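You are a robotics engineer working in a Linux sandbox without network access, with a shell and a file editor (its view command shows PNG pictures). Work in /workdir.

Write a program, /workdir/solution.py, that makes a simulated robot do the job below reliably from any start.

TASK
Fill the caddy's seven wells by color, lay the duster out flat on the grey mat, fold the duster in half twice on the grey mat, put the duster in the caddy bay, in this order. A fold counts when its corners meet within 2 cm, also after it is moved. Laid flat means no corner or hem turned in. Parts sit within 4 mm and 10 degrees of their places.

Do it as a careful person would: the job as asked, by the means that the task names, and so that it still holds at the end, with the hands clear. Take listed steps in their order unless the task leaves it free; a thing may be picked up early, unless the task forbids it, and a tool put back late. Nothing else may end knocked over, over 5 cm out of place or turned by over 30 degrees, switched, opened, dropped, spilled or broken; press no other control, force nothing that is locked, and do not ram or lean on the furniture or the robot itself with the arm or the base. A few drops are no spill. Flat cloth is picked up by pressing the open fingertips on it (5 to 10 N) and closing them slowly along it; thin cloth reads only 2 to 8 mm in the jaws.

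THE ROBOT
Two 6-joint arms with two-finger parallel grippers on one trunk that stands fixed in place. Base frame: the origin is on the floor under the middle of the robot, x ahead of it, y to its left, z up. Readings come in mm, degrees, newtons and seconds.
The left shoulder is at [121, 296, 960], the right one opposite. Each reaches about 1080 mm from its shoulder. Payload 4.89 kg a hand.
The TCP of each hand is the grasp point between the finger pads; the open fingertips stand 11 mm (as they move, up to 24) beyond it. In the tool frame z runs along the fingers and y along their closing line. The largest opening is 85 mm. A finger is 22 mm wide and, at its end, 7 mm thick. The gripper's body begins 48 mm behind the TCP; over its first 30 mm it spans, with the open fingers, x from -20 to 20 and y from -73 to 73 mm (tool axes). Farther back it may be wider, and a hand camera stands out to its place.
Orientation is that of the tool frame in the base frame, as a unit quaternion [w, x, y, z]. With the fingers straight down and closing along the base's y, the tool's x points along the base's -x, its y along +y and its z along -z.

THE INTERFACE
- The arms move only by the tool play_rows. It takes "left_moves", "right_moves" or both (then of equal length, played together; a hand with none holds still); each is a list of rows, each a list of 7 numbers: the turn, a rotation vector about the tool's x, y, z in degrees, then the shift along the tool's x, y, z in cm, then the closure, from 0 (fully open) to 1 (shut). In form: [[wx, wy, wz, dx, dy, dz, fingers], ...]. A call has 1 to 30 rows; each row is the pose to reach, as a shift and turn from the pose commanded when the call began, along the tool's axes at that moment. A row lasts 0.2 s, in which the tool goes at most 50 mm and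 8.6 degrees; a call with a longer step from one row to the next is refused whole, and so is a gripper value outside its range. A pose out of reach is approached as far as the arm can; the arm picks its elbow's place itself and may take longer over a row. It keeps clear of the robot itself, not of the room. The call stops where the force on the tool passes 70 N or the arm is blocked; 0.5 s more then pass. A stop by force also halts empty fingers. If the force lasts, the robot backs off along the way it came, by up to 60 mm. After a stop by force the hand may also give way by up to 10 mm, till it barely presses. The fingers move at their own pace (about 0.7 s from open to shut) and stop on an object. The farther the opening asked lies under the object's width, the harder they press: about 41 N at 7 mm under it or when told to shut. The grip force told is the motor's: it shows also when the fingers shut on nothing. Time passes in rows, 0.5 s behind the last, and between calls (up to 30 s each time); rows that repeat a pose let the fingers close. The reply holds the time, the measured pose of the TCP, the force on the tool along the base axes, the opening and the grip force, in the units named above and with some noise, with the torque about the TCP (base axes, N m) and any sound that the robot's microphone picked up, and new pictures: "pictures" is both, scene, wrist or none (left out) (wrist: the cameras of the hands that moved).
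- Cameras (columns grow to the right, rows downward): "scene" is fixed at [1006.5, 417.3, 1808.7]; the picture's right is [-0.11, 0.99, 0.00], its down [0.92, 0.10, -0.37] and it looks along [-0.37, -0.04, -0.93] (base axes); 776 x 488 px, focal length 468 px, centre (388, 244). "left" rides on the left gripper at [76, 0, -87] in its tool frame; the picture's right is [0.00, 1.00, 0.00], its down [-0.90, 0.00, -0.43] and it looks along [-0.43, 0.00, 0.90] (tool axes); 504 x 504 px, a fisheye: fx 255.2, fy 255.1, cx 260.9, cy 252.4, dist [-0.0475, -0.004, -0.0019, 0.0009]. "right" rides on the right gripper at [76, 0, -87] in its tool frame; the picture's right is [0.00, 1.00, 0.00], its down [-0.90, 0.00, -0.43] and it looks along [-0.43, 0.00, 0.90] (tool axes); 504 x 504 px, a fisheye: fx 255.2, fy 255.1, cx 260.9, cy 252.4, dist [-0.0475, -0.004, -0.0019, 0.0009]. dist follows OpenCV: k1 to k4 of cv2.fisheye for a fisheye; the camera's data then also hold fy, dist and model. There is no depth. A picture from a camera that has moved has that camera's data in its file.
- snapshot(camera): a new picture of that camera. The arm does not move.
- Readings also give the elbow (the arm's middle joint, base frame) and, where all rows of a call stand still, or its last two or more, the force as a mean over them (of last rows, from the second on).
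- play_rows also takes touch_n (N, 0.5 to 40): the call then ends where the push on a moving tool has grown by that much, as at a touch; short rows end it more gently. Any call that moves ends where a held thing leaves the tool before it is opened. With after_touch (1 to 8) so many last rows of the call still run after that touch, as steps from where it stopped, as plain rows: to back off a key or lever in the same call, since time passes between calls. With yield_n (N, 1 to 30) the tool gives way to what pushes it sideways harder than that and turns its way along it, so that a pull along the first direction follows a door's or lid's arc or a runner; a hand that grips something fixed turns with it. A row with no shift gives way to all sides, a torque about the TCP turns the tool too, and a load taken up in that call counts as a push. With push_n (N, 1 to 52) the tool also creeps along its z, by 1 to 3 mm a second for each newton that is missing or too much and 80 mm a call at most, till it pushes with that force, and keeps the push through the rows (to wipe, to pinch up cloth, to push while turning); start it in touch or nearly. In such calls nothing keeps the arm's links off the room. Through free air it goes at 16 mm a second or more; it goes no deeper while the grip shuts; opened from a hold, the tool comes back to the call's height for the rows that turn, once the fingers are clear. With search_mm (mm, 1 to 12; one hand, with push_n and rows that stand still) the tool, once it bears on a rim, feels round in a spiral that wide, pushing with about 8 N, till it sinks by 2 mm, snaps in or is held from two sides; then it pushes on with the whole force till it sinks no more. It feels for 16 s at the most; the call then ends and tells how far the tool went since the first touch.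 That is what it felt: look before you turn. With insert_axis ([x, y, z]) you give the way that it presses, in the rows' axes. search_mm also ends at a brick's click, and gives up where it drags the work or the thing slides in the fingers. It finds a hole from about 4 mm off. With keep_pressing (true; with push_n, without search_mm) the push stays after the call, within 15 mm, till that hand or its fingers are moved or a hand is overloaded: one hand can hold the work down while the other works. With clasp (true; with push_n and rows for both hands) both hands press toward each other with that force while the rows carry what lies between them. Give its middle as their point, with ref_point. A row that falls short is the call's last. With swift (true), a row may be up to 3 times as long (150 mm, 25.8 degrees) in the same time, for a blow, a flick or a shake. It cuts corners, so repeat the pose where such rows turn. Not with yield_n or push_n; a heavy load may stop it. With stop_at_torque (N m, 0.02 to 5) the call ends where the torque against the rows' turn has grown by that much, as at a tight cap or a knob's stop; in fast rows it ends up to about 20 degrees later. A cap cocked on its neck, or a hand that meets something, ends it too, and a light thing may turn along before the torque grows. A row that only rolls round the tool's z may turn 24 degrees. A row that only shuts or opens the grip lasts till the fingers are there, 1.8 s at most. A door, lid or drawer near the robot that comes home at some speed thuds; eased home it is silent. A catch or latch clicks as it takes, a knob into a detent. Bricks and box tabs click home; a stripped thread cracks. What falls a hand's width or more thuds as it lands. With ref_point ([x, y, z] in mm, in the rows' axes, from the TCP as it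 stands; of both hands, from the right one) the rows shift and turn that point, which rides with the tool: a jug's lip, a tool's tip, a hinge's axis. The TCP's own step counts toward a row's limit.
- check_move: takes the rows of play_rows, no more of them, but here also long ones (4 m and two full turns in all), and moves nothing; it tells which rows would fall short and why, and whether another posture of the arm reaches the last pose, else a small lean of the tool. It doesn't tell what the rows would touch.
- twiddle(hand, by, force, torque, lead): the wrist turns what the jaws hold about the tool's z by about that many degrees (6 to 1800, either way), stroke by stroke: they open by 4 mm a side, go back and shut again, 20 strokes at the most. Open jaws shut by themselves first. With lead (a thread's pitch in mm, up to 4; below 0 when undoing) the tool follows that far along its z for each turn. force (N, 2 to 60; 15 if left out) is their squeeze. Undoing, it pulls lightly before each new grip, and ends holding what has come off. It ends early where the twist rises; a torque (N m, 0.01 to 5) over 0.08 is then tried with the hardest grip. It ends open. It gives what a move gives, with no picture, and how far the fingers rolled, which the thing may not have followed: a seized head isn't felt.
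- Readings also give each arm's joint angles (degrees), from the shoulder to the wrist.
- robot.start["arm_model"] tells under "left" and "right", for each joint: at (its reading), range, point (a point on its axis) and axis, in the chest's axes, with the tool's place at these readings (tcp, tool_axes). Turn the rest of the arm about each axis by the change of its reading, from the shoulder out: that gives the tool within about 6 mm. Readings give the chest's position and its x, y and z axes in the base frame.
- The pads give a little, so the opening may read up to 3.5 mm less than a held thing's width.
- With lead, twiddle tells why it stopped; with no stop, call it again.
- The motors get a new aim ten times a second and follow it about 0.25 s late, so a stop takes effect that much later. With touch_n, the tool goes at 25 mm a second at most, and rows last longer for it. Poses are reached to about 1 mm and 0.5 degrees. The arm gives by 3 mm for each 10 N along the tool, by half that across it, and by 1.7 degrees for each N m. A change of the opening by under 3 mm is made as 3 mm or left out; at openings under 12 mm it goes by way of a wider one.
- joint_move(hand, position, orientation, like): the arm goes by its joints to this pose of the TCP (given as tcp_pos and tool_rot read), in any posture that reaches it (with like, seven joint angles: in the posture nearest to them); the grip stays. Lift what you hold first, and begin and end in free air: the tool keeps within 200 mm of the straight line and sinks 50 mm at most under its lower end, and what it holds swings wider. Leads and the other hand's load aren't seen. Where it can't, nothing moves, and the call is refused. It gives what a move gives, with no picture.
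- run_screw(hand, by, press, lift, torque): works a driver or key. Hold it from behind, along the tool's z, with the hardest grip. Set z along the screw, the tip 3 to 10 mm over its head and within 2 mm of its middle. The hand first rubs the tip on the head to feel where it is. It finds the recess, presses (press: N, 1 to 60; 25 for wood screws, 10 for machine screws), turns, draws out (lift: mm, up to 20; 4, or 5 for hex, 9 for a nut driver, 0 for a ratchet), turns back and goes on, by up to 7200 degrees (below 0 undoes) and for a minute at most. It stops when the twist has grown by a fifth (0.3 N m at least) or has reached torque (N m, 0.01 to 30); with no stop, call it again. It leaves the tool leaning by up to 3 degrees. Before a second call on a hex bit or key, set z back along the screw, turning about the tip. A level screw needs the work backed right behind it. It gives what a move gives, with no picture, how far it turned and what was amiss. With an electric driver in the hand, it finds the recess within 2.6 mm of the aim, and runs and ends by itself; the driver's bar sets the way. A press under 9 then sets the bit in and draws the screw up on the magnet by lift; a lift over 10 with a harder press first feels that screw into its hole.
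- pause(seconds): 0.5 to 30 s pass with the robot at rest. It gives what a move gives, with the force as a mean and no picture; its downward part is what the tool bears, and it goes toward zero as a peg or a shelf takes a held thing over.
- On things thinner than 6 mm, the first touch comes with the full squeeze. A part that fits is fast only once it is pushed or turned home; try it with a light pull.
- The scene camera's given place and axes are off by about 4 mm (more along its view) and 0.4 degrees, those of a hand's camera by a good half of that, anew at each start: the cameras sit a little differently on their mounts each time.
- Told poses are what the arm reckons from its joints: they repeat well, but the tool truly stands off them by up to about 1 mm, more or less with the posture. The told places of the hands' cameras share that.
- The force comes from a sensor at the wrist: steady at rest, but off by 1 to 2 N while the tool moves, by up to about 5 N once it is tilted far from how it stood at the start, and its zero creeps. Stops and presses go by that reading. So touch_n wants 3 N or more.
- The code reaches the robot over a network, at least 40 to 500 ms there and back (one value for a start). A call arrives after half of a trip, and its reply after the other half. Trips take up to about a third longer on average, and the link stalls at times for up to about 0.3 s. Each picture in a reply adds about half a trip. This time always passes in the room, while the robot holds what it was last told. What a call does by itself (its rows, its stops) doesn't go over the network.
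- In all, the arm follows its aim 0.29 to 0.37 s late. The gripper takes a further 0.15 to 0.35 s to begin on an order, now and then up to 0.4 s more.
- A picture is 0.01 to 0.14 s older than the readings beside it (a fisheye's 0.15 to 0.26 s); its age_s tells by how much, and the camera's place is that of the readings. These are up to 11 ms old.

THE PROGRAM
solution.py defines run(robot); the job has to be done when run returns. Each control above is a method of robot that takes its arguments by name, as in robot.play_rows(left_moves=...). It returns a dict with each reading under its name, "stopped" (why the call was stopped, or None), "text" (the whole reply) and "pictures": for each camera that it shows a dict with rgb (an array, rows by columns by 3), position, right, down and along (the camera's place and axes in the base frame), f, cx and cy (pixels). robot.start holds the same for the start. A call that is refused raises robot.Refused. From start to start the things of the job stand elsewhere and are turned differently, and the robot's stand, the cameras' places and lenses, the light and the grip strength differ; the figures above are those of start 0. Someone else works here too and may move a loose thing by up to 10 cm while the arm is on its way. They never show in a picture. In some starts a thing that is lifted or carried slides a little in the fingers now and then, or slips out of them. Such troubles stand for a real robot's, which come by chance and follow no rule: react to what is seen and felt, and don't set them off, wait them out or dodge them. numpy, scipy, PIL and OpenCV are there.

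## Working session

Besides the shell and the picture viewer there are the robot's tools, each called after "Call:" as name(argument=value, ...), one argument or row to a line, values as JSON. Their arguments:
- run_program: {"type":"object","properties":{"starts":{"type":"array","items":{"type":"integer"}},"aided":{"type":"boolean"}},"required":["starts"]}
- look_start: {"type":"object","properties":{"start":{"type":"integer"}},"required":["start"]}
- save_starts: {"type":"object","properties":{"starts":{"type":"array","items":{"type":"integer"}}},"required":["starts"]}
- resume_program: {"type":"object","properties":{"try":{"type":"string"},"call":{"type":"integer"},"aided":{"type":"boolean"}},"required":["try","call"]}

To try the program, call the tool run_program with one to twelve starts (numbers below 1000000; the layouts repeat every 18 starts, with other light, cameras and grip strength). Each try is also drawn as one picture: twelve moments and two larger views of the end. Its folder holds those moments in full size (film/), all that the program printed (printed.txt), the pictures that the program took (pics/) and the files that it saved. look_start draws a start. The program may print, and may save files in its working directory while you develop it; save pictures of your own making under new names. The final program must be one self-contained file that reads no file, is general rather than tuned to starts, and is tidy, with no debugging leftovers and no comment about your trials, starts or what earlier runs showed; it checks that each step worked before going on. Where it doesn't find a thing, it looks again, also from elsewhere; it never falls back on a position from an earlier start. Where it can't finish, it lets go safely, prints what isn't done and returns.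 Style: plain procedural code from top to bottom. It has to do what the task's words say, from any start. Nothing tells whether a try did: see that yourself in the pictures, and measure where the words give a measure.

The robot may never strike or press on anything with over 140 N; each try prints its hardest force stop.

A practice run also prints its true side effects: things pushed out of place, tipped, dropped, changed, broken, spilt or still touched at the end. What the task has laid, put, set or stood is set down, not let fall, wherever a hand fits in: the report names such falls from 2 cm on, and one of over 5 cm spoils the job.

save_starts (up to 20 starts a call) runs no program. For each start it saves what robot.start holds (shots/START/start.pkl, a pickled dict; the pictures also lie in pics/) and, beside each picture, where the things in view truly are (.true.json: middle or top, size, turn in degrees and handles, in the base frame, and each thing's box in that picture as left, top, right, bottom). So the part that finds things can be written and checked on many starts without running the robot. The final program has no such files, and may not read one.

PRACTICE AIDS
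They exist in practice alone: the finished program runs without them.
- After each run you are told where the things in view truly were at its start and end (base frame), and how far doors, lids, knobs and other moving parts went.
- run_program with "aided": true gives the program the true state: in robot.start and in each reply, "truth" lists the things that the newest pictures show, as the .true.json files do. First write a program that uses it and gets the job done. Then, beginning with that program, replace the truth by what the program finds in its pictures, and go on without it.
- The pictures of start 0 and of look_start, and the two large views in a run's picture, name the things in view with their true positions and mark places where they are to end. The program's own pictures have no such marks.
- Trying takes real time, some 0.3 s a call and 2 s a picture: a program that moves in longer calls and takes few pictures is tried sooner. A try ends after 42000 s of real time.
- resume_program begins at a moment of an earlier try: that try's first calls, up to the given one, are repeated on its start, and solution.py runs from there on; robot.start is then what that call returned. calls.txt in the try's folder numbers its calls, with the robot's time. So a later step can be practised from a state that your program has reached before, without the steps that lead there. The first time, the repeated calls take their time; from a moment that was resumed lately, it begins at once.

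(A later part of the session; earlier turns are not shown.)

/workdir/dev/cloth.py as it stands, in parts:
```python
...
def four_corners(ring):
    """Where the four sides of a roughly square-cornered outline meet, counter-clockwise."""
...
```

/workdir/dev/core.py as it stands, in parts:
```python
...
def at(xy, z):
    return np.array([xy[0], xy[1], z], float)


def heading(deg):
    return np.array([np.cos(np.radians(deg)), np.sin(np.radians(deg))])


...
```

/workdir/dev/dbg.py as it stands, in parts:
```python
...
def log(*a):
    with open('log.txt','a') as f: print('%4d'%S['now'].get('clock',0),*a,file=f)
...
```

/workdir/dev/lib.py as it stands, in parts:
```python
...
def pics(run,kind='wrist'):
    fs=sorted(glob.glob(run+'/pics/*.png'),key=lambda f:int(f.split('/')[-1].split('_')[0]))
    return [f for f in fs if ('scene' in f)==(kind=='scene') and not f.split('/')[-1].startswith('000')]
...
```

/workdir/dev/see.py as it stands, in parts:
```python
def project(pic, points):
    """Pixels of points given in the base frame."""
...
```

```bash
cd /workdir/dev; W=3000 python3 st.py 159 225 229 230 231 232; cat kin.py | sed -n 45,95p
```

```text
225 H # bench [1.3 0.1] -0.05 34 d 55 L3.5 SHORT 96(8) #b5 F 51/p8 #e5.5 # over [19. 25.] # faces [2.0, 2.3] 2.8 #e5.9 27/a11 #e5.7 P27/a11 # fold seen -3.0 24.5 s5.2>4.9 B26/a11 # bay [146. 153. 155. 148.] [-85.58 -81.98] [87.04 85.02] #e6.2 #DONE
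229 D # bench [ 2.6 -1. ] 0.11 35 d 64 L2.8 95(12) #i12 97(7) L5.1 98(5) #b3 F 49/p9 #e5.2 # over [17. 18.] SHORT # faces [2.4, 2.4] 2.8 #e6.7 27/a13 #e6.7 P27/a13 # fold seen 0.0 24.5 s3.6>3.6 B28/a33 # bay [149. 156. 168. 150.] [-76.95 -77.84] [85.46 91.13] 28/a33 # lift True 33 L7.1n 44 d 38 # rope 298 d 41 # rope 344 # stretch 59 d 39 # rope 367 # stretch 43 L8.9 84 L3.5 94(13) #i13 #i8 97(5) #b6 F 50/p10 #e5.6 # over [18. 20.] SHORT SHORT # faces [2.4, 2.4] 2.8 #e8.5 26/a18 #e5.2 P26/a18 # fold seen 1.0 24.5 s6.4>2.8 25/a16 #e5.4 P25/a16 # fold seen -0.5 21.0 s2.8>2.8 B26/a8 # bay [153. 155. 153. 148.] [-78.14 -78.86] [79.83 78.14] #e6.3 #DONE
230 H # bench [ 0.8 -0.1] 0.14 34 d 76 L6.3 81 L2.2 96(10) #i10 97(10) L3.3 98(6) #b5 F 50/p14 #e6.0 # over [13. 22.] # faces [2.1, 2.3] 2.8 #e8.8 25/a10 #e5.7 P25/a10 # fold seen 0.5 24.5 s4.8>3.1 B26/a23 # bay [146. 156. 153. 146.] [-77.7 -82.92] [81.26 76.55] #e18.1 26/a23 # lift True 33/p52 L4.2 26 d 30/p55 # rope 297 d 31 # rope 305 d 52 # rope 356 # stretch 42 L7.4 76 L2.9 97(24) #i24 99(13) L3.5 99(9) #i9 99(10) L5.3 98(7) #b5 F 50/p32 #e5.8 # over [21. 17.] # faces [2.3, 2.1] 2.8 #e6.0 26/a32 #e8.2 P26/a32 # fold seen 1.5 24.5 s3.6>3.1 B26/a28 # bay [153. 154. 154. 152.] [-77.98 -81.92] [79.78 75.32] #e6.0 #DONE
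231 H # bench [ 2. -1.1] 0.39 35 d 73 L3.0 100(10) #i10 #i9 100(4) #b2 F 50/p23 #e6.6 # over [17. 22.] # faces [2.0, 2.0] 2.8 #e8.3 27/a12 #e6.4 P27/a12 # fold seen 1.0 24.5 s3.1>2.7 B26/a8 # bay [152. 155. 155. 151.] [-80.75 -79.76] [82.4 80.24] #e6.5 #DONE
232 H # bench [-0.7 -0.4] 0.09 33 d d 44 L6.9 51 L5.8 59 L5.5 63 L4.6 72 L4.0 90(6) L2.5 98(7) #b3 F 50/p30 L1.1 50 L4.6 69 L2.3 99(6) #b4 F 50/p23 #e6.4 # over [18. 21.] # faces [2.5, 2.5] 2.8 #e9.2 27/a23 #e5.2 P27/a23 # fold seen 2.0 24.5 s3.6>3.1 B27/a20 # bay [149. 156. 152. 148.] [-75.32 -78.93] [81.41 74.54] #e5.9 #DONE
    for t in np.arange(1, n) / n:
        q, z = p0 + t * (p - p0), unit(R0[:, 2] + t * (R[:, 2] - R0[:, 2]))
        q += max(nearest - np.linalg.norm(outward(q, z)), 0.0) * unit(outward(q, z))
        y = unit(np.cross(z, [1.0, 0.0, 0.0]))
        Q = np.column_stack([np.cross(y, z), y, z])
        stops.append((q, Q @ turn(UP, posture(hand, q, Q)[1] - r0 - t * (r1 - r0)), opening))
    return move(hand, *stops, (p, R, opening), speed=speed)


def margin(hand, p, R):
    """How far (mm) a pose stays from the arm's limits and from the walls."""
    spare, roll, joints = posture(hand, p, R)
    arm = np.array(joints[1:5])[:, :2] + ARM_RADIUS
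    bulk = (p + HAND_BULK @ R.T)[:, :2] + 22.0
    return min(spare - 6.0, 2.0 * (169.0 - abs(roll)), np.min(WALLS - arm), np.min(WALLS - bulk))


def shoulder(hand):
    return to_bench(S['arms'][hand]['base'])


def park(hand, wider=0.0):
    """Draws a hand back from the bench, out of the other's way and of the scene camera's view."""
    yaw = wider + (130.0 if hand == 'left' else 90.0)
    p = at(shoulder(hand)[:2] + 420.0 * heading(yaw), 1050.0)
    if np.linalg.norm(pose(hand)[0] - p) > 20.0:
        travel(hand, p, tool_rot(yaw))


def look(hand):
    move(hand, (None, None, None, 1))
    return snap(hand)


def look_from(hand, spot, height, opening=None):
    """A picture of the hand's camera from about this place, the camera above the fingers."""
    ahead = bearing(spot[:2] - shoulder(hand)[:2])
    side = 1.0 if posture(hand, *pose(hand))[1] > -90.0 else -1.0
    options = []
    for short in (0.0, 60.0, 120.0, 200.0):
        for tilt in (12.0, 24.0):
            for yaw in ahead + np.arange(-90.0, 91.0, 10.0):
                R = reach_rot(yaw, tilt)
                p = at(spot[:2] - (0.25 * (height - TABLE) + short) * heading(yaw), height) - R @ LENS
                roll = posture(hand, p, R)[1]
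                if margin(hand, p, R) > 0:
                    options.append((short + tilt + abs(yaw - ahead) / 3 + 40 * (roll * side < 0), p, R))
    if not options:
        raise Trouble('a place on the bench is out of sight')
    travel(hand, *min(options, key=lambda o: o[0])[1:], opening)
    return look(hand)
```

```bash
cd /workdir/runs; for s in 222 223 224 230 232; do echo == $s; awk '/fold 1/{f=1} f&&/fold 1|TRUE|gathered|folded\?|trailing/{print} /scooped/{f=0} /lay /{f=0}' 159_start$s/log.txt | sed -e 's/ w [0-9. ]*$//' -e 's/  */ /g' -e 's/ mid .*ironed/ ironed/' | cut -c1-150 | grep -v packet; done
```

```text
== 222
 436 fold 1 [ 7.52 -200.73] [-14.57 80.64] ironed [ 0. -1.]
 436 TRUE flat (-132,-213,15) (145,-198,10) (134,96,1) (-159,67,1) top 15.0 open 0.97 pairs 294 all 407
 465 gathered [(7.5, 1.9), (6.9, 6.5)] 
 491 TRUE survey (-20,-287,-1) (-13,-272,-14) (-9,18,1) (-20,8,1) top 25.0 open 0.5 pairs 21 all 305
 499 folded? 0.448 [-13.7 -11.2 -12.9 -0.2] [ 0.8 2.5 11.8 5.2] 8.6
 530 TRUE gripped (-20,-284,16) (-13,-276,10) (-9,18,1) (-20,8,1) top 17.0 open 0.51 pairs 15 all 302
 543 trailing [[-25.0, -187.0], [122.7, -185.0]]
 543 TRUE back (-20,-113,103) (-12,-111,95) (-12,-187,1) (-24,-178,1) top 103.0 open 0.27 pairs 14 all 126
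 559 TRUE survey (-29,-191,15) (-22,-192,1) (-15,-193,1) (-24,-178,1) top 17.0 open 0.26 pairs 17 all 19
 954 fold 1 [ -13.68 -187.52] [-19.81 96.99] ironed [ 0. -1.]
 954 TRUE flat (-163,97,9) (-147,-195,14) (132,-196,2) (129,97,1) top 14.0 open 0.99 pairs 292 all 415
 982 gathered [(8.7, 6.5), (7.3, 4.7)] 
1008 TRUE survey (-18,8,22) (-14,-282,9) (-18,-282,-9) (-4,-13,10) top 22.0 open 0.49 pairs 27 all 291
1015 folded? 0.461 [ -6. -3.2 -19. -6.8] [ 4.8 1.6 2.7 10.3] 7.8
1047 TRUE gripped (-18,7,21) (-15,-281,15) (-18,-280,14) (-4,-14,10) top 21.0 open 0.5 pairs 27 all 288
1059 trailing [[-25.5, -192.5], [120.5, -195.5]]
1059 TRUE back (-27,-192,1) (-14,-113,101) (-17,-114,100) (-26,-188,3) top 101.0 open 0.26 pairs 4 all 128
1076 TRUE survey (-27,-192,1) (-23,-200,12) (-27,-201,2) (-26,-190,2) top 16.0 open 0.26 pairs 10 all 14
1084 folded? 0.245 [-5.7 -1.2 0.4 1.5] [6.1 2.5 3.5 2.8] 3.1
== 223
 847 fold 1 [ -26.39 -165.96] [ 0.15 119.4 ] ironed [0. 1.]
 847 TRUE flat (-163,-145,13) (-140,130,15) (145,111,7) (125,-178,1) top 15.0 open 0.96 pairs 289 all 406
 875 gathered [(6.1, 2.7), (6.8, 2.1)] 
 899 TRUE survey (-12,-268,14) (-14,1,21) (-14,12,1) (-12,-280,2) top 21.0 open 0.49 pairs 22 all 292
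 906 folded? 0.46 [ -5.1 -0.7 -15.6 -10.5] [ 0.4 2.2 11.7 12.6] 8.3
 934 TRUE gripped (-14,-272,9) (-16,-1,20) (-14,12,1) (-12,-280,13) top 20.0 open 0.49 pairs 23 all 292
 946 trailing [[-13.0, -191.5], [127.4, -192.5]]
 946 TRUE back (-13,-110,90) (-16,-191,1) (-13,-186,18) (-11,-113,99) top 99.0 open 0.29 pairs 17 all 125
 961 TRUE survey (-14,-186,20) (-16,-194,1) (-14,-193,8) (-13,-198,15) top 20.0 open 0.27 pairs 13 all 20
 968 folded? 0.242 [-2.5 -2.3 -2. -1.6] [2.3 2.8 4. 7.2] 5.6
== 224
 445 fold 1 [ 25.73 -169.66] [-35. 109.12] ironed [-1. -0.2]
 445 TRUE flat (-122,-196,1) (169,-147,1) (106,142,1) (-176,74,9) top 9.0 open 0.97 pairs 295 all 410
 477 gathered [(5.9, 1.5), (8.2, 5.3)] 
 502 TRUE survey (58,-280,-10) (58,-280,-12) (61,12,2) (61,8,11) top 14.0 open 0.5 pairs 9 all 292
 512 folded? 0.453 [ -6.1 -6. -17.8 -13.5] [5.2 3.1 7.4 6.1] 5.1
 545 TRUE gripped (59,-279,18) (60,-279,18) (61,11,2) (61,5,11) top 20.0 open 0.49 pairs 10 all 290
 559 trailing [[55.5, -183.5], [202.5, -184.0]]
 559 TRUE back (40,-113,99) (41,-114,100) (59,-184,2) (58,-186,1) top 100.0 open 0.26 pairs 2 all 123
 577 TRUE survey (51,-194,5) (50,-196,2) (60,-186,2) (58,-186,1) top 15.0 open 0.27 pairs 3 all 13
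 586 folded? 0.248 [-2.7 -0.5 -0.1 1.9] [7.3 3.1 2.9 0.9] 5.6
1169 fold 1 [ 2.11 -191.67] [-14.03 94.48] ironed [-1. -0.2]
1169 TRUE flat (-163,81,4) (-146,-199,2) (150,-186,2) (130,108,6) top 11.0 open 0.98 pairs 294 all 412
1201 gathered [(5.7, 2.7), (7.7, 1.9)] 
1229 TRUE survey (59,11,6) (57,-279,-6) (78,-289,-19) (56,1,1) top 15.0 open 0.5 pairs 27 all 302
1238 folded? 0.458 [ -7. -5.2 -16.3 -6.9] [ 2.2 3.6 3.7 10.9] 7.9
1272 TRUE gripped (58,9,7) (58,-279,19) (83,-287,26) (56,0,1) top 26.0 open 0.5 pairs 27 all 297
1286 trailing [[48.0, -169.5], [196.5, -170.5]]
1286 TRUE back (51,-171,4) (40,-114,99) (65,-117,110) (51,-165,6) top 110.0 open 0.27 pairs 27 all 119
1304 TRUE survey (51,-171,3) (42,-177,3) (66,-192,2) (51,-167,4) top 32.0 open 0.27 pairs 28 all 29
1313 folded? 0.252 [-0.5 -0.2 0.3 7. ] [ 2.8 3.6 2.4 15.8] 13.5
== 230
 478 fold 1 [ -0.85 -166.35] [ 2.8 118.96] ironed [0. 1.]
 478 TRUE flat (-141,132,7) (142,111,15) (147,-173,1) (-147,-162,1) top 15.0 open 0.98 pairs 294 all 419
 512 gathered [(6.5, 2.1), (8.2, 4.0)] 
 541 TRUE survey (-13,19,11) (-4,15,1) (-13,-275,-10) (-21,-273,-8) top 22.0 open 0.5 pairs 14 all 294
 548 folded? 0.443 [-17. -3.5 -14.6 -12.1] [1.8 3. 0.9 9.1] 12.1
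 578 TRUE gripped (-15,15,9) (-4,15,1) (-12,-277,11) (-19,-277,12) top 22.0 open 0.49 pairs 13 all 292
 589 trailing [[-22.4, -195.5], [123.5, -194.5]]
 589 TRUE back (-23,-193,1) (-14,-181,16) (-12,-112,97) (-20,-111,95) top 101.0 open 0.28 pairs 21 all 126
 605 TRUE survey (-23,-193,1) (-18,-192,3) (-16,-201,2) (-22,-200,3) top 15.0 open 0.25 pairs 6 all 10
 612 folded? 0.247 [-4.9 -0.6 0.8 2.1] [0.9 3.5 2.8 4.1] 2.0
1277 fold 1 [ 0.65 -195.02] [11.96 91. ] ironed [ 0. -1.]
1277 TRUE flat (160,85,1) (141,-202,14) (-142,-196,12) (-130,96,11) top 14.0 open 0.98 pairs 290 all 412
1306 gathered [(7.9, 2.1), (7.1, 4.0)] 
1329 TRUE survey (-7,19,1) (-9,-261,-15) (-19,-277,12) (-13,12,13) top 15.0 open 0.5 pairs 32 all 296
1336 folded? 0.46 [ -5.6 -5.4 -17. -5.6] [0.8 1. 9.8 5.3] 6.2
1365 TRUE gripped (-7,19,1) (-3,-261,2) (-16,-248,1) (-13,12,13) top 15.0 open 0.49 pairs 17 all 280
1377 trailing [[-23.9, -196.0], [123.5, -196.0]]
1377 TRUE back (-17,-192,4) (-4,-107,79) (-16,-98,68) (-23,-193,1) top 95.0 open 0.29 pairs 18 all 117
1393 TRUE survey (-18,-192,2) (-11,-191,2) (-19,-171,25) (-23,-193,1) top 25.0 open 0.26 pairs 31 all 32
1400 folded? 0.243 [-4.6 -1.3 -0.6 0. ] [6.1 2.5 2.6 8.2] 5.9
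== 232
 753 fold 1 [ 2.25 -176.43] [ -1.42 109.09] ironed [0. 1.]
 753 TRUE flat (152,-174,1) (140,123,1) (-144,115,1) (-144,-178,8) top 9.0 open 0.98 pairs 296 all 413
 785 gathered [(9.0, 4.8), (6.6, 5.3)] 
 809 TRUE survey (-12,-272,-7) (7,22,1) (-22,13,1) (-19,-279,-1) top 24.0 open 0.5 pairs 30 all 302
 817 folded? 0.456 [ -7.9 1.3 -27.7 -1.7] [ 2.3 20.8 16. 6.8] 14.5
 824 TRUE survey (-12,-272,-7) (7,22,1) (-22,13,1) (-19,-279,-1) top 24.0 open 0.5 pairs 30 all 302
1099 fold 1 [ 15.67 -166.38] [ 7.16 124.05] ironed [0. 1.]
1099 TRUE flat (163,-163,1) (-132,-171,1) (-140,119,12) (150,127,15) top 15.0 open 0.99 pairs 290 all 414
1131 gathered [(8.6, 2.0), (6.9, 2.0)] 
1155 TRUE survey (-15,-278,-11) (-20,-275,-9) (-23,13,14) (-7,2,1) top 14.0 open 0.5 pairs 23 all 292
1163 folded? 0.475 [ -4.6 -0.7 -12.3 -4.8] [1.5 1.1 3.2 7.1] 4.6
1195 TRUE gripped (-14,-276,11) (-19,-274,11) (-20,10,15) (-6,1,1) top 15.0 open 0.5 pairs 21 all 286
1208 trailing [[-15.0, -200.0], [133.0, -196.0]]
1208 TRUE back (-15,-111,94) (-19,-110,91) (-14,-200,1) (-2,-184,13) top 99.0 open 0.29 pairs 23 all 128
1225 TRUE survey (-14,-205,1) (-20,-198,1) (-14,-200,1) (-1,-186,3) top 14.0 open 0.27 pairs 19 all 23
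1233 folded? 0.252 [-2.5 0.5 2.4 2.5] [7.3 2.7 3. 5.1] 3.9
```

```bash
cd /workdir/dev; cat > t70.py <<'E'
import sys,glob,re,numpy as np
for run in sys.argv[1:]:
  for f in sorted(glob.glob('/workdir/runs/%s_start*/log.txt'%run)):
    s=int(re.search(r'start(\d+)',f)[1]); P=sc=None
    L=open(f).read().split('\n')
    for i,l in enumerate(L):
        C=np.array(re.findall(r'\((-?\d+),(-?\d+),(-?\d+)\)',l),int)
        if 'TRUE packet' in l: P=C; pa=re.search(r'all (\d+)',l)[1]
        if ' scooped ' in l and 'TRUE' not in l: sc=l.split()[-1]
        if 'fold seen' in l: fl=l.split()[-1]
        if 'TRUE stowed' in l and len(C)==4:
            e=[x.split()[1] for x in L[i:i+5] if '#e' in x]
            print(run,s,'D' if s%18 in(0,2,4,5,8,11,13,17) else 'H',fl,sc,pa,'->',re.search(r'all (\d+)',l)[1],' '.join('(%d,%d,%d)'%tuple(c-[*C.mean(0)[:2].round(),0]) for c in C),'top',re.search(r'top (\d+)',l)[1],*e, re.sub(r'\.\d*','',L[i+1][10:]).replace('  ',' '))
E
python3 t70.py 155 156 157 159
```

```text
155 198 D 21.0 3.2>3.2 22 -> 18 (-1,11,11) (3,-6,5) (-2,-4,6) (-2,1,7) top 25 rt [5, 4]
155 200 D 24.5 3.1>2.9 11 -> 24 (-1,2,5) (-2,-14,8) (4,10,5) (0,4,5) top 22 rt [4, 22]
155 201 H 24.5 4.4>4.0 12 -> 17 (-4,-5,5) (-1,1,7) (2,9,13) (3,-4,5) top 22 rt [6, 3]
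155 201 H 24.5 3.2>2.8 23 -> 22 (-2,7,7) (-2,-12,19) (5,4,5) (-1,2,5) top 19 rt [7, 4]
155 202 D 24.5 2.8>2.8 16 -> 29 (-1,5,5) (-4,-19,7) (5,10,5) (1,5,5) top 28 rt [3, 24]
155 202 D 21.0 2.8>2.8 15 -> 44 (24,16,19) (-4,-5,5) (-11,-10,12) (-10,0,17) top 29 rt [37, 21]
155 203 D 24.5 3.5>3.5 21 -> 12 (-3,-4,9) (-3,0,13) (5,4,5) (2,0,5) top 19 rt [5, 6]
155 204 H 21.0 3.8>3.8 9 -> 28 (6,9,5) (1,6,5) (-3,1,5) (-3,-18,8) top 29 rt [0, 3]
155 204 H 21.0 3.2>3.2 48 -> 31 (-16,5,5) (-7,1,7) (10,-12,7) (12,6,11) top 23 rt [0, 3]
155 205 H 24.5 4.8>4.5 12 -> 19 (-5,-4,5) (-3,-2,12) (6,10,12) (2,-4,5) top 21 rt [15, 5]
155 207 H 21.0 3.1>3.1 14 -> 10 (5,3,5) (-2,-3,8) (-1,1,8) (-3,-1,11) top 20 rt [3, 4]
155 208 H 24.5 3.9>3.7 20 -> 42 (4,19,5) (6,-1,13) (-7,6,8) (-4,-23,9) top 28 rt [4, 13]
156 199 H 24.5 2.7>2.7 7 -> 19 (0,3,5) (-4,-3,7) (-7,-2,8) (12,3,7) top 33 rt [21, 2]
156 202 D 17.5 3.1>2.8 17 -> 30 (11,2,12) (-10,0,5) (-15,-2,6) (15,-1,8) top 21 rt [27, 8]
156 203 D 21.0 3.5>3.2 20 -> 12 (-2,-3,6) (-3,-4,6) (4,6,5) (1,1,5) top 19 rt [2, 9]
156 206 D 24.5 2.9>2.5 13 -> 37 (18,17,7) (-6,-2,14) (-8,-10,5) (-5,-7,5) top 23 rt [26, 4]
157 213 H 24.5 3.6>3.6 29 -> 23 (-8,2,13) (10,-10,8) (-1,11,7) (-3,-4,15) top 24 rt [0, 7]
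157 214 H 21.0 2.9>2.9 18 -> 16 (0,-2,5) (-3,0,6) (1,4,20) (1,0,5) top 20 rt [4, 2]
157 215 D 21.0 3.1>2.8 20 -> 15 (-4,-6,9) (-3,-2,10) (3,7,5) (3,2,6) top 18 rt [4, 11]
157 216 D 21.0 3.6>3.6 18 -> 9 (-2,1,13) (3,1,5) (0,-2,7) (1,-1,7) top 20 rt [3, 4]
157 217 H 21.0 2.8>2.8 18 -> 9 (4,4,5) (3,-1,5) (-2,-1,7) (-3,-1,8) top 18 rt [0, 2]
157 218 D 21.0 2.7>2.4 17 -> 8 (0,0,12) (-2,3,5) (0,-3,5) (2,2,5) top 17 rt [3, 4]
157 219 H 21.0 3.3>3.0 16 -> 10 (0,-4,6) (0,-1,8) (-2,4,12) (3,-1,6) top 21 rt [3, 0]
157 221 D 17.5 2.3>2.3 20 -> 15 (1,7,13) (3,-4,5) (-2,-6,6) (0,3,6) top 20 rt [3, 3]
159 222 H 24.5 3.1>2.8 14 -> 17 (4,4,5) (-2,-6,18) (-4,-1,8) (3,1,5) top 18 #e5.6  [148 155 151 149] [-76 -81] [81 71]
159 224 D 24.5 2.7>2.7 13 -> 29 (14,14,10) (-7,2,6) (-4,-9,5) (-3,-8,5) top 25  [149 152 171 152] [-78 -76] [84 93]
159 225 H 24.5 5.2>4.9 11 -> 11 (6,2,5) (2,-3,6) (-5,0,6) (-3,0,9) top 24 #e6.2  [146 153 155 148] [-85 -81] [87 85]
159 226 H 24.5 5.1>4.7 17 -> 13 (-2,2,18) (2,0,5) (0,-3,13) (-2,0,16) top 19 #e5.9  [151 153 151 147] [-81 -80] [76 78]
159 227 D 21.0 3.6>3.2 27 -> 16 (-6,-5,7) (-1,-5,13) (4,7,5) (4,3,6) top 22 #e6.3  [151 157 159 148] [-76 -81] [82 77]
159 229 D 24.5 3.6>3.6 13 -> 33 (19,15,6) (-7,-5,13) (-7,-6,5) (-4,-4,5) top 23  [149 156 168 150] [-76 -77] [85 91]
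159 229 D 21.0 2.8>2.8 16 -> 8 (0,3,12) (0,-2,9) (-1,-2,5) (2,1,5) top 20 #e6.3  [153 155 153 148] [-78 -78] [79 78]
159 230 H 24.5 4.8>3.1 10 -> 23 (4,10,5) (3,3,11) (-2,0,11) (-3,-12,8) top 22 #e18.1  [146 156 153 146] [-77 -82] [81 76]
159 230 H 24.5 3.6>3.1 32 -> 28 (-8,0,6) (5,-9,7) (9,4,28) (-7,5,5) top 28 #e6.0  [153 154 154 152] [-77 -81] [79 75]
159 231 H 24.5 3.1>2.7 12 -> 8 (3,2,5) (0,-5,5) (0,1,5) (-2,1,10) top 19 #e6.5  [152 155 155 151] [-80 -79] [82 80]
159 232 H 24.5 3.6>3.1 23 -> 20 (-6,2,6) (-4,2,7) (-1,5,5) (11,-10,7) top 16 #e5.9  [149 156 152 148] [-75 -78] [81 74]
```

```bash
cd /workdir/dev; cat sv.py; cat lib.py | head -30; for s in 224 229 230; do grep -n -E "TRUE (packet|scooped|stowed|back)" ../runs/159_start$s/log.txt | head -4 | cut -c1-130; done; ls ../runs/159_start224/pics | head -80 | tr '\n' ' '; head -5 ../runs/159_start224/calls.txt
```

```text
# sv.py cols size RUN:start:first:last ... : ortho views of scene pictures
import sys,os
from lib import *
cols,size=int(sys.argv[1]),int(sys.argv[2]); ims=[]
for a in sys.argv[3:]:
    a=[int(v) for v in a.split(':')]+[0,9999]; run='/workdir/runs/%03d_start%d'%(a[0],a[1]); fake(a[1])
    last=None
    for f in pics(run,'scene'):
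        n=int(f.split('/')[-1].split('_')[0])
        if not max(a[2],4)<=n<=(a[3] if len(a)>4 and a[3] else 9999): continue
        g=plan_grid((10,-25),(245,245),490/size)[::-1]
        im=np.nan_to_num(colours(bpic(f),g,724.)).astype(np.uint8)[:size,:size].copy()
        if last is not None and np.abs(cv2.blur(im,(9,9)).astype(int)-last).max()<14: continue
        last=cv2.blur(im,(9,9)).astype(int)
        cv2.putText(im,'%d:%d'%(a[1],n),(2,14),0,0.5,(255,0,0),1); ims.append(im)
while len(ims)%cols: ims.append(ims[0]*0)
cv2.imwrite('/workdir/my/a.png',np.vstack([np.hstack(ims[i:i+cols]) for i in range(0,len(ims),cols)])[...,::-1]); print(len(ims))
import sys,glob,re
sys.path.insert(0,'/workdir/dev')
from util import load_start,truth,load_pic,ortho,save,grid
for _f in ('core','kin','see','parts','cloth'): exec(open('/workdir/dev/%s.py'%_f).read())
np.set_printoptions(precision=2,suppress=True,linewidth=170)
def matframe(i):
    m=[x for x in truth(i%18) if x['name']=='grey mat'][0]; c=np.array(m['top'][:2]); E=np.array([heading(m['yaw']),heading(m['yaw']+90)])
    return (lambda x,y: c+np.array([x,y])@E),(lambda p:E@(np.array(p[:2])-c)),c,m['yaw']
def pics(run,kind='wrist'):
    fs=sorted(glob.glob(run+'/pics/*.png'),key=lambda f:int(f.split('/')[-1].split('_')[0]))
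    return [f for f in fs if ('scene' in f)==(kind=='scene') and not f.split('/')[-1].startswith('000')]
class Fake: pass
def fake(i,bench=True):
    r=Fake(); r.start=load_start(i%18); S.clear(); begin(r)
    if bench:
        _,_,c,yaw=matframe(i); S['origin']=at(c,0); S['bench']=turn(UP,-yaw)
    return r
def bpic(f): return placed(load_pic(f))
def log(*a): print(*a)
np.set_printoptions(legacy='1.25')
100: 559 TRUE back (40,-113,99) (41,-114,100) (59,-184,2) (58,-186,1) top 100.0 open 0.26 pairs 2 all 123 w 1.9 1.9
108: 595 TRUE packet (51,-194,5) (50,-196,2) (60,-186,2) (58,-186,1) top 15.0 open 0.27 pairs 3 all 13 w 0.0 16.0
111: 620 TRUE scooped (41,-185,5) (49,-199,2) (58,-193,1) (58,-187,1) top 35.0 open 0.24 pairs 16 all 19 w 2.7 16.0
112: 645 TRUE stowed (459,-17,10) (438,-29,6) (441,-40,5) (442,-39,5) top 25.0 open 0.28 pairs 24 all 29 w 0.0 16.0
114: 534 TRUE back (41,-113,93) (47,-114,99) (50,-190,2) (45,-190,1) top 99.0 open 0.27 pairs 8 all 124 w 2.4 2.4
122: 565 TRUE packet (44,-196,8) (50,-199,10) (49,-191,2) (45,-190,1) top 16.0 open 0.27 pairs 6 all 13 w 0.0 16.0
125: 586 TRUE scooped (33,-185,3) (47,-200,10) (48,-197,1) (45,-192,1) top 32.0 open 0.24 pairs 14 all 22 w 3.6 16.0
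126: 607 TRUE stowed (466,-19,6) (440,-39,13) (440,-40,5) (443,-38,5) top 23.0 open 0.28 pairs 29 all 33 w 0.0 16.0
114: 589 TRUE back (-23,-193,1) (-14,-181,16) (-12,-112,97) (-20,-111,95) top 101.0 open 0.28 pairs 21 all 126 w 2.1 2.3
122: 620 TRUE packet (-23,-193,1) (-18,-192,3) (-16,-201,2) (-22,-200,3) top 15.0 open 0.25 pairs 6 all 10 w 16.0 0.0
125: 634 TRUE scooped (-23,-193,1) (-16,-198,5) (-13,-204,5) (-7,-196,5) top 25.0 open 0.23 pairs 9 all 16 w 16.0 3.1
126: 657 TRUE stowed (438,-39,5) (437,-46,11) (432,-49,11) (431,-61,8) top 22.0 open 0.26 pairs 12 all 23 w 16.0 0.0
000_left.json 000_left.png 000_right.json 000_right.png 000_scene.json 000_scene.png 001_scene.json 001_scene.png 006_right.json 006_right.png 010_left.json 010_left.png 013_left.json 013_left.png 017_left.json 017_left.png 021_left.json 021_left.png 025_left.json 025_left.png 034_left.json 034_left.png 043_left.json 043_left.png 052_left.json 052_left.png 061_left.json 061_left.png 070_left.json 070_left.png 079_left.json 079_left.png 088_left.json 088_left.png 096_left.json 096_left.png 105_left.json 105_left.png 113_left.json 113_left.png 121_left.json 121_left.png 130_left.json 130_left.png 138_left.json 138_left.png 146_left.json 146_left.png 147_scene.json 147_scene.png 150_left.json 150_left.png 157_scene.json 157_scene.png 160_left.json 160_left.png 172_scene.json 172_scene.png 176_left.json 176_left.png 178_right.json 178_right.png 194_scene.json 194_scene.png 198_left.json 198_left.png 200_right.json 200_right.png 231_scene.json 231_scene.png 234_left.json 234_left.png 250_scene.json 250_scene.png 253_left.json 253_left.png 256_left.json 256_left.png 265_left.json 265_left.png 1 0.2 s snapshot
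2 3.5 s play_rows
3 6.9 s play_rows
4 8.2 s play_rows
5 8.7 s snapshot
```

```bash
cd /workdir/dev; cat > t71.py <<'E'
# t71.py run:start:time ... raw pictures just before the given times
import sys
from lib import *
ims=[]
for a in sys.argv[1:]:
    r,s,t=map(int,a.split(':')); run='/workdir/runs/%03d_start%d'%(r,s)
    T={int(l.split()[0]):float(l.split()[1]) for l in open(run+'/calls.txt')}
    fs=[(abs(T[int(f.split('/')[-1].split('_')[0])]-t),f) for f in pics(run)]
    f=min(fs)[1]; im=cv2.imread(f)[20:300,60:460].copy(); cv2.putText(im,a+' '+f.split('/')[-1],(2,14),0,0.5,(0,0,255),1); ims.append(im)
while len(ims)%3: ims.append(ims[0]*0)
cv2.imwrite('/workdir/my/a.png',np.vstack([np.hstack(ims[i:i+3]) for i in range(0,len(ims),3)]))
E
python3 t71.py 159:224:609 159:224:620 159:224:645 159:229:575 159:229:586 159:229:607 159:230:624 159:230:634 159:230:657
```

```text
Traceback (most recent call last):
  File "/workdir/dev/t71.py", line 8, in <module>
    fs=[(abs(T[int(f.split('/')[-1].split('_')[0])]-t),f) for f in pics(run)]
             ~^^^^^^^^^^^^^^^^^^^^^^^^^^^^^^^^^^^^^
KeyError: 534
```

View /workdir/my/a.png

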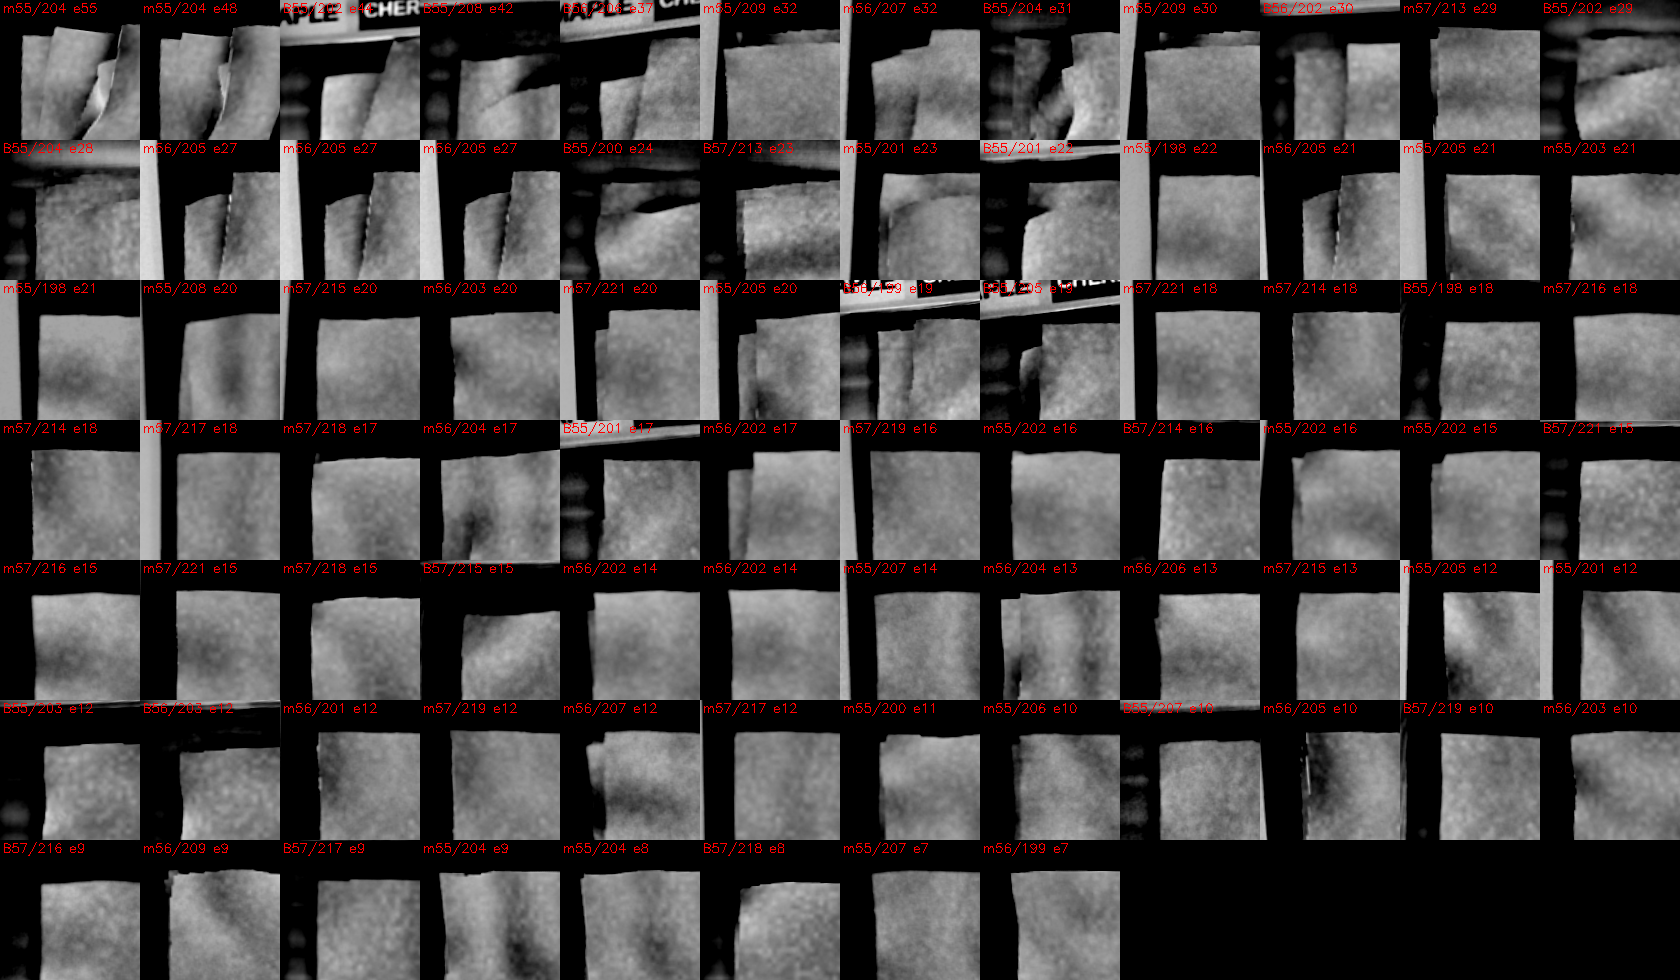

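```bash
cd /workdir/dev; tail -2 ../runs/159_start224/calls.txt; wc -l ../runs/159_start224/calls.txt; sed -i 's/T\[int(f.split(.\/.)\[-1\].split(._.)\[0\])\]/T.get(int(f.split("\/")[-1].split("_")[0]),1e9)/' t71.py; python3 t71.py 159:224:609 159:224:620 159:224:645 159:229:575 159:229:586 159:229:607 159:230:624 159:230:634 159:230:657
```

```text
527 1425.7 s snapshot
528 1433.1 s play_rows
528 ../runs/159_start224/calls.txt
```

View /workdir/my/a.png

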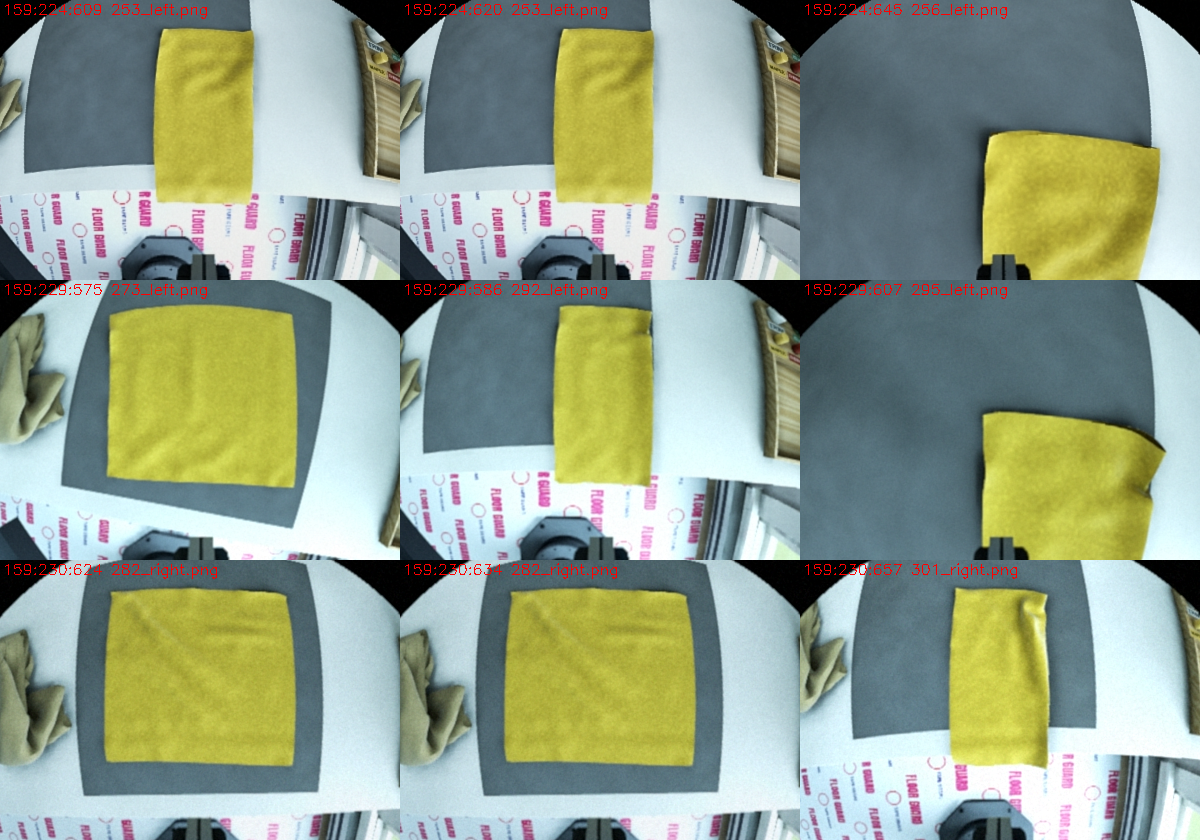

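```bash
cd /workdir/dev; cat >> lib.py <<'E'
def pic_at(r,s,t,cam=None):
    run='/workdir/runs/%03d_start%d'%(r,s)
    T=[float(l.split()[1]) for l in open(run+'/calls.txt') if 'snapshot' in l]
    fs=[f for f in sorted(glob.glob(run+'/pics/*.png'),key=lambda f:int(f.split('/')[-1].split('_')[0])) if not f.split('/')[-1].startswith('000')]
    return min((abs(a-t),f) for a,f in zip(T,fs) if (cam in f if cam else 'scene' not in f))[1]
E
cat > t71.py <<'E'
# t71.py run:start:time ... raw pictures nearest to the given times
import sys
from lib import *
ims=[]
for a in sys.argv[1:]:
    f=pic_at(*map(int,a.split(':')[:3]),*a.split(':')[3:]); im=cv2.imread(f)[20:340,60:460].copy(); cv2.putText(im,a+' '+f.split('/')[-1],(2,14),0,0.5,(0,0,255),1); ims.append(im)
while len(ims)%3: ims.append(ims[0]*0)
cv2.imwrite('/workdir/my/a.png',np.vstack([np.hstack(ims[i:i+3]) for i in range(0,len(ims),3)]))
E
python3 t71.py 159:224:586 159:224:620 159:224:645 159:229:557 159:229:586 159:229:607 159:230:612 159:230:634 159:230:657
```

```text
(no output)
```

View /workdir/my/a.png

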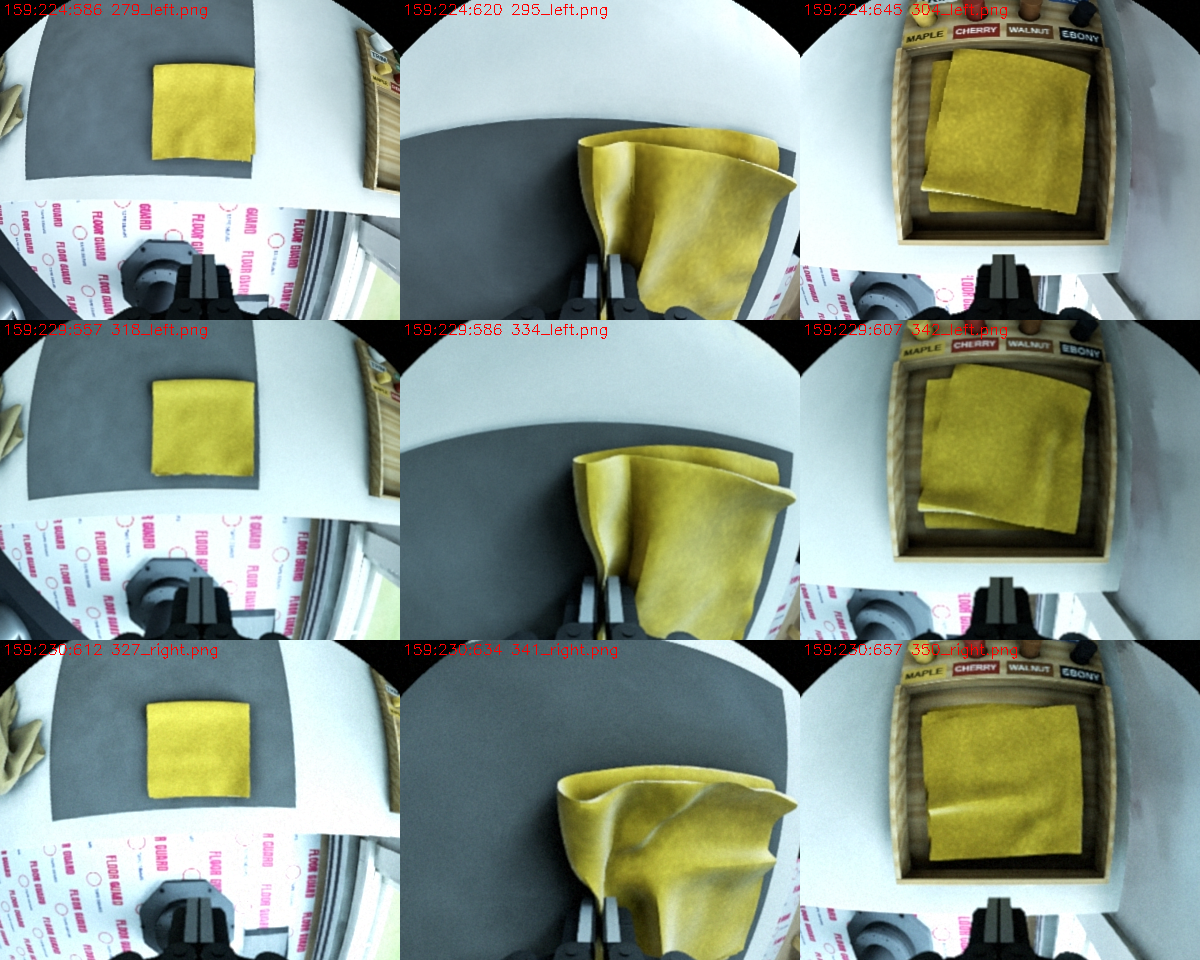

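```bash
cd /workdir/dev; cat > t72.py <<'E'
import sys
from lib import *
tag=sys.argv[1]; box=list(map(int,sys.argv[2].split(','))); ims=[]
for r in map(int,sys.argv[3:]):
  for f in sorted(glob.glob('/workdir/runs/%d_start*/log.txt'%r)):
    s=int(re.search(r'start(\d+)',f)[1]); t0=None
    for l in open(f):
        if 'TRUE '+tag in l: t0=int(l.split()[0])
        if 'TRUE back' in l:
            C=np.array(re.findall(r'\((-?\d+),(-?\d+),(-?\d+)\)',l),int); C=C[np.argsort(C[:,2])]
            hi,lo=np.linalg.norm(C[2]-C[3]),np.linalg.norm(C[0]-C[1])
            im=cv2.imread(pic_at(r,s,t0,'left'))[box[1]:box[3],box[0]:box[2]].copy()
            cv2.putText(im,'%d h%d l%d'%(s,hi,lo),(2,14),0,0.5,(0,0,255),1); ims.append((-hi,len(ims),im))
ims=[x[2] for x in sorted(ims)]; n=1600//ims[0].shape[1]
while len(ims)%n: ims.append(ims[0]*0)
cv2.imwrite('/workdir/my/a.png',np.vstack([np.hstack(ims[i:i+n]) for i in range(0,len(ims),n)])); print(len(ims))
E
python3 t72.py back 100,100,420,380 159
```

```text
15
```

View /workdir/my/a.png

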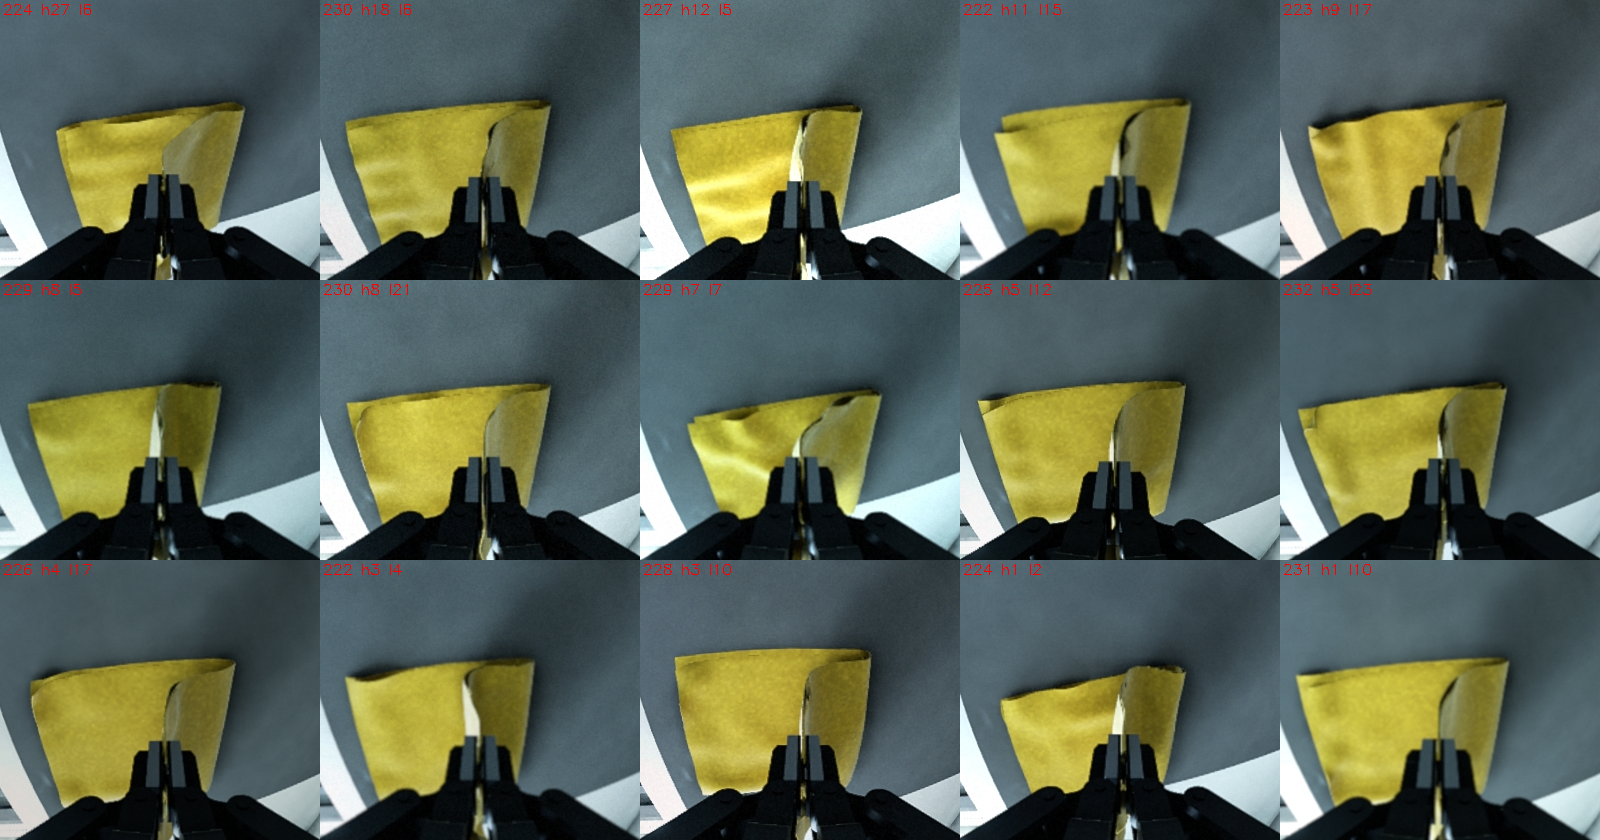

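```bash
cd /workdir/dev; cat > t73.py <<'E'
import sys,pickle
from lib import *
ims=[]
for a in sys.argv[1:]:
    r,s,t0,t1=map(int,a.split(':'))
    for t,tag,ring,C,o,b,ls,pic in pickle.load(open('/workdir/runs/%d_start%d/rings.pkl'%(r,s),'rb')):
        if pic and t0<=t<=t1:
            q=four_corners(ring); c=q[np.argmax(q@heading(-135 if tag=='close-135' else 135))]
            u,v=project(pic,at(c,728)).astype(int); im=cv2.resize(pic['rgb'][max(v-65,0):v+65,u-50:u+80],(390,390),interpolation=cv2.INTER_CUBIC)[...,::-1].copy()
            if C is not None:
                for p in project(pic,C): cv2.circle(im,tuple(((p-[u-50,max(v-65,0)])*3).astype(int).tolist()),3,(0,0,255),1)
            cv2.putText(im,'%d %d %s'%(s,t,tag),(2,14),0,0.5,(0,0,255),1); ims.append(im)
while len(ims)%4: ims.append(ims[0]*0)
cv2.imwrite('/workdir/my/a.png',np.vstack([np.hstack(ims[i:i+4]) for i in range(0,len(ims),4)]))
E
python3 t73.py 159:230:1300:2000 159:232:1100:2000 159:224:1200:1390 159:223:900:1000 159:228:600:700
```

```text
(no output)
```

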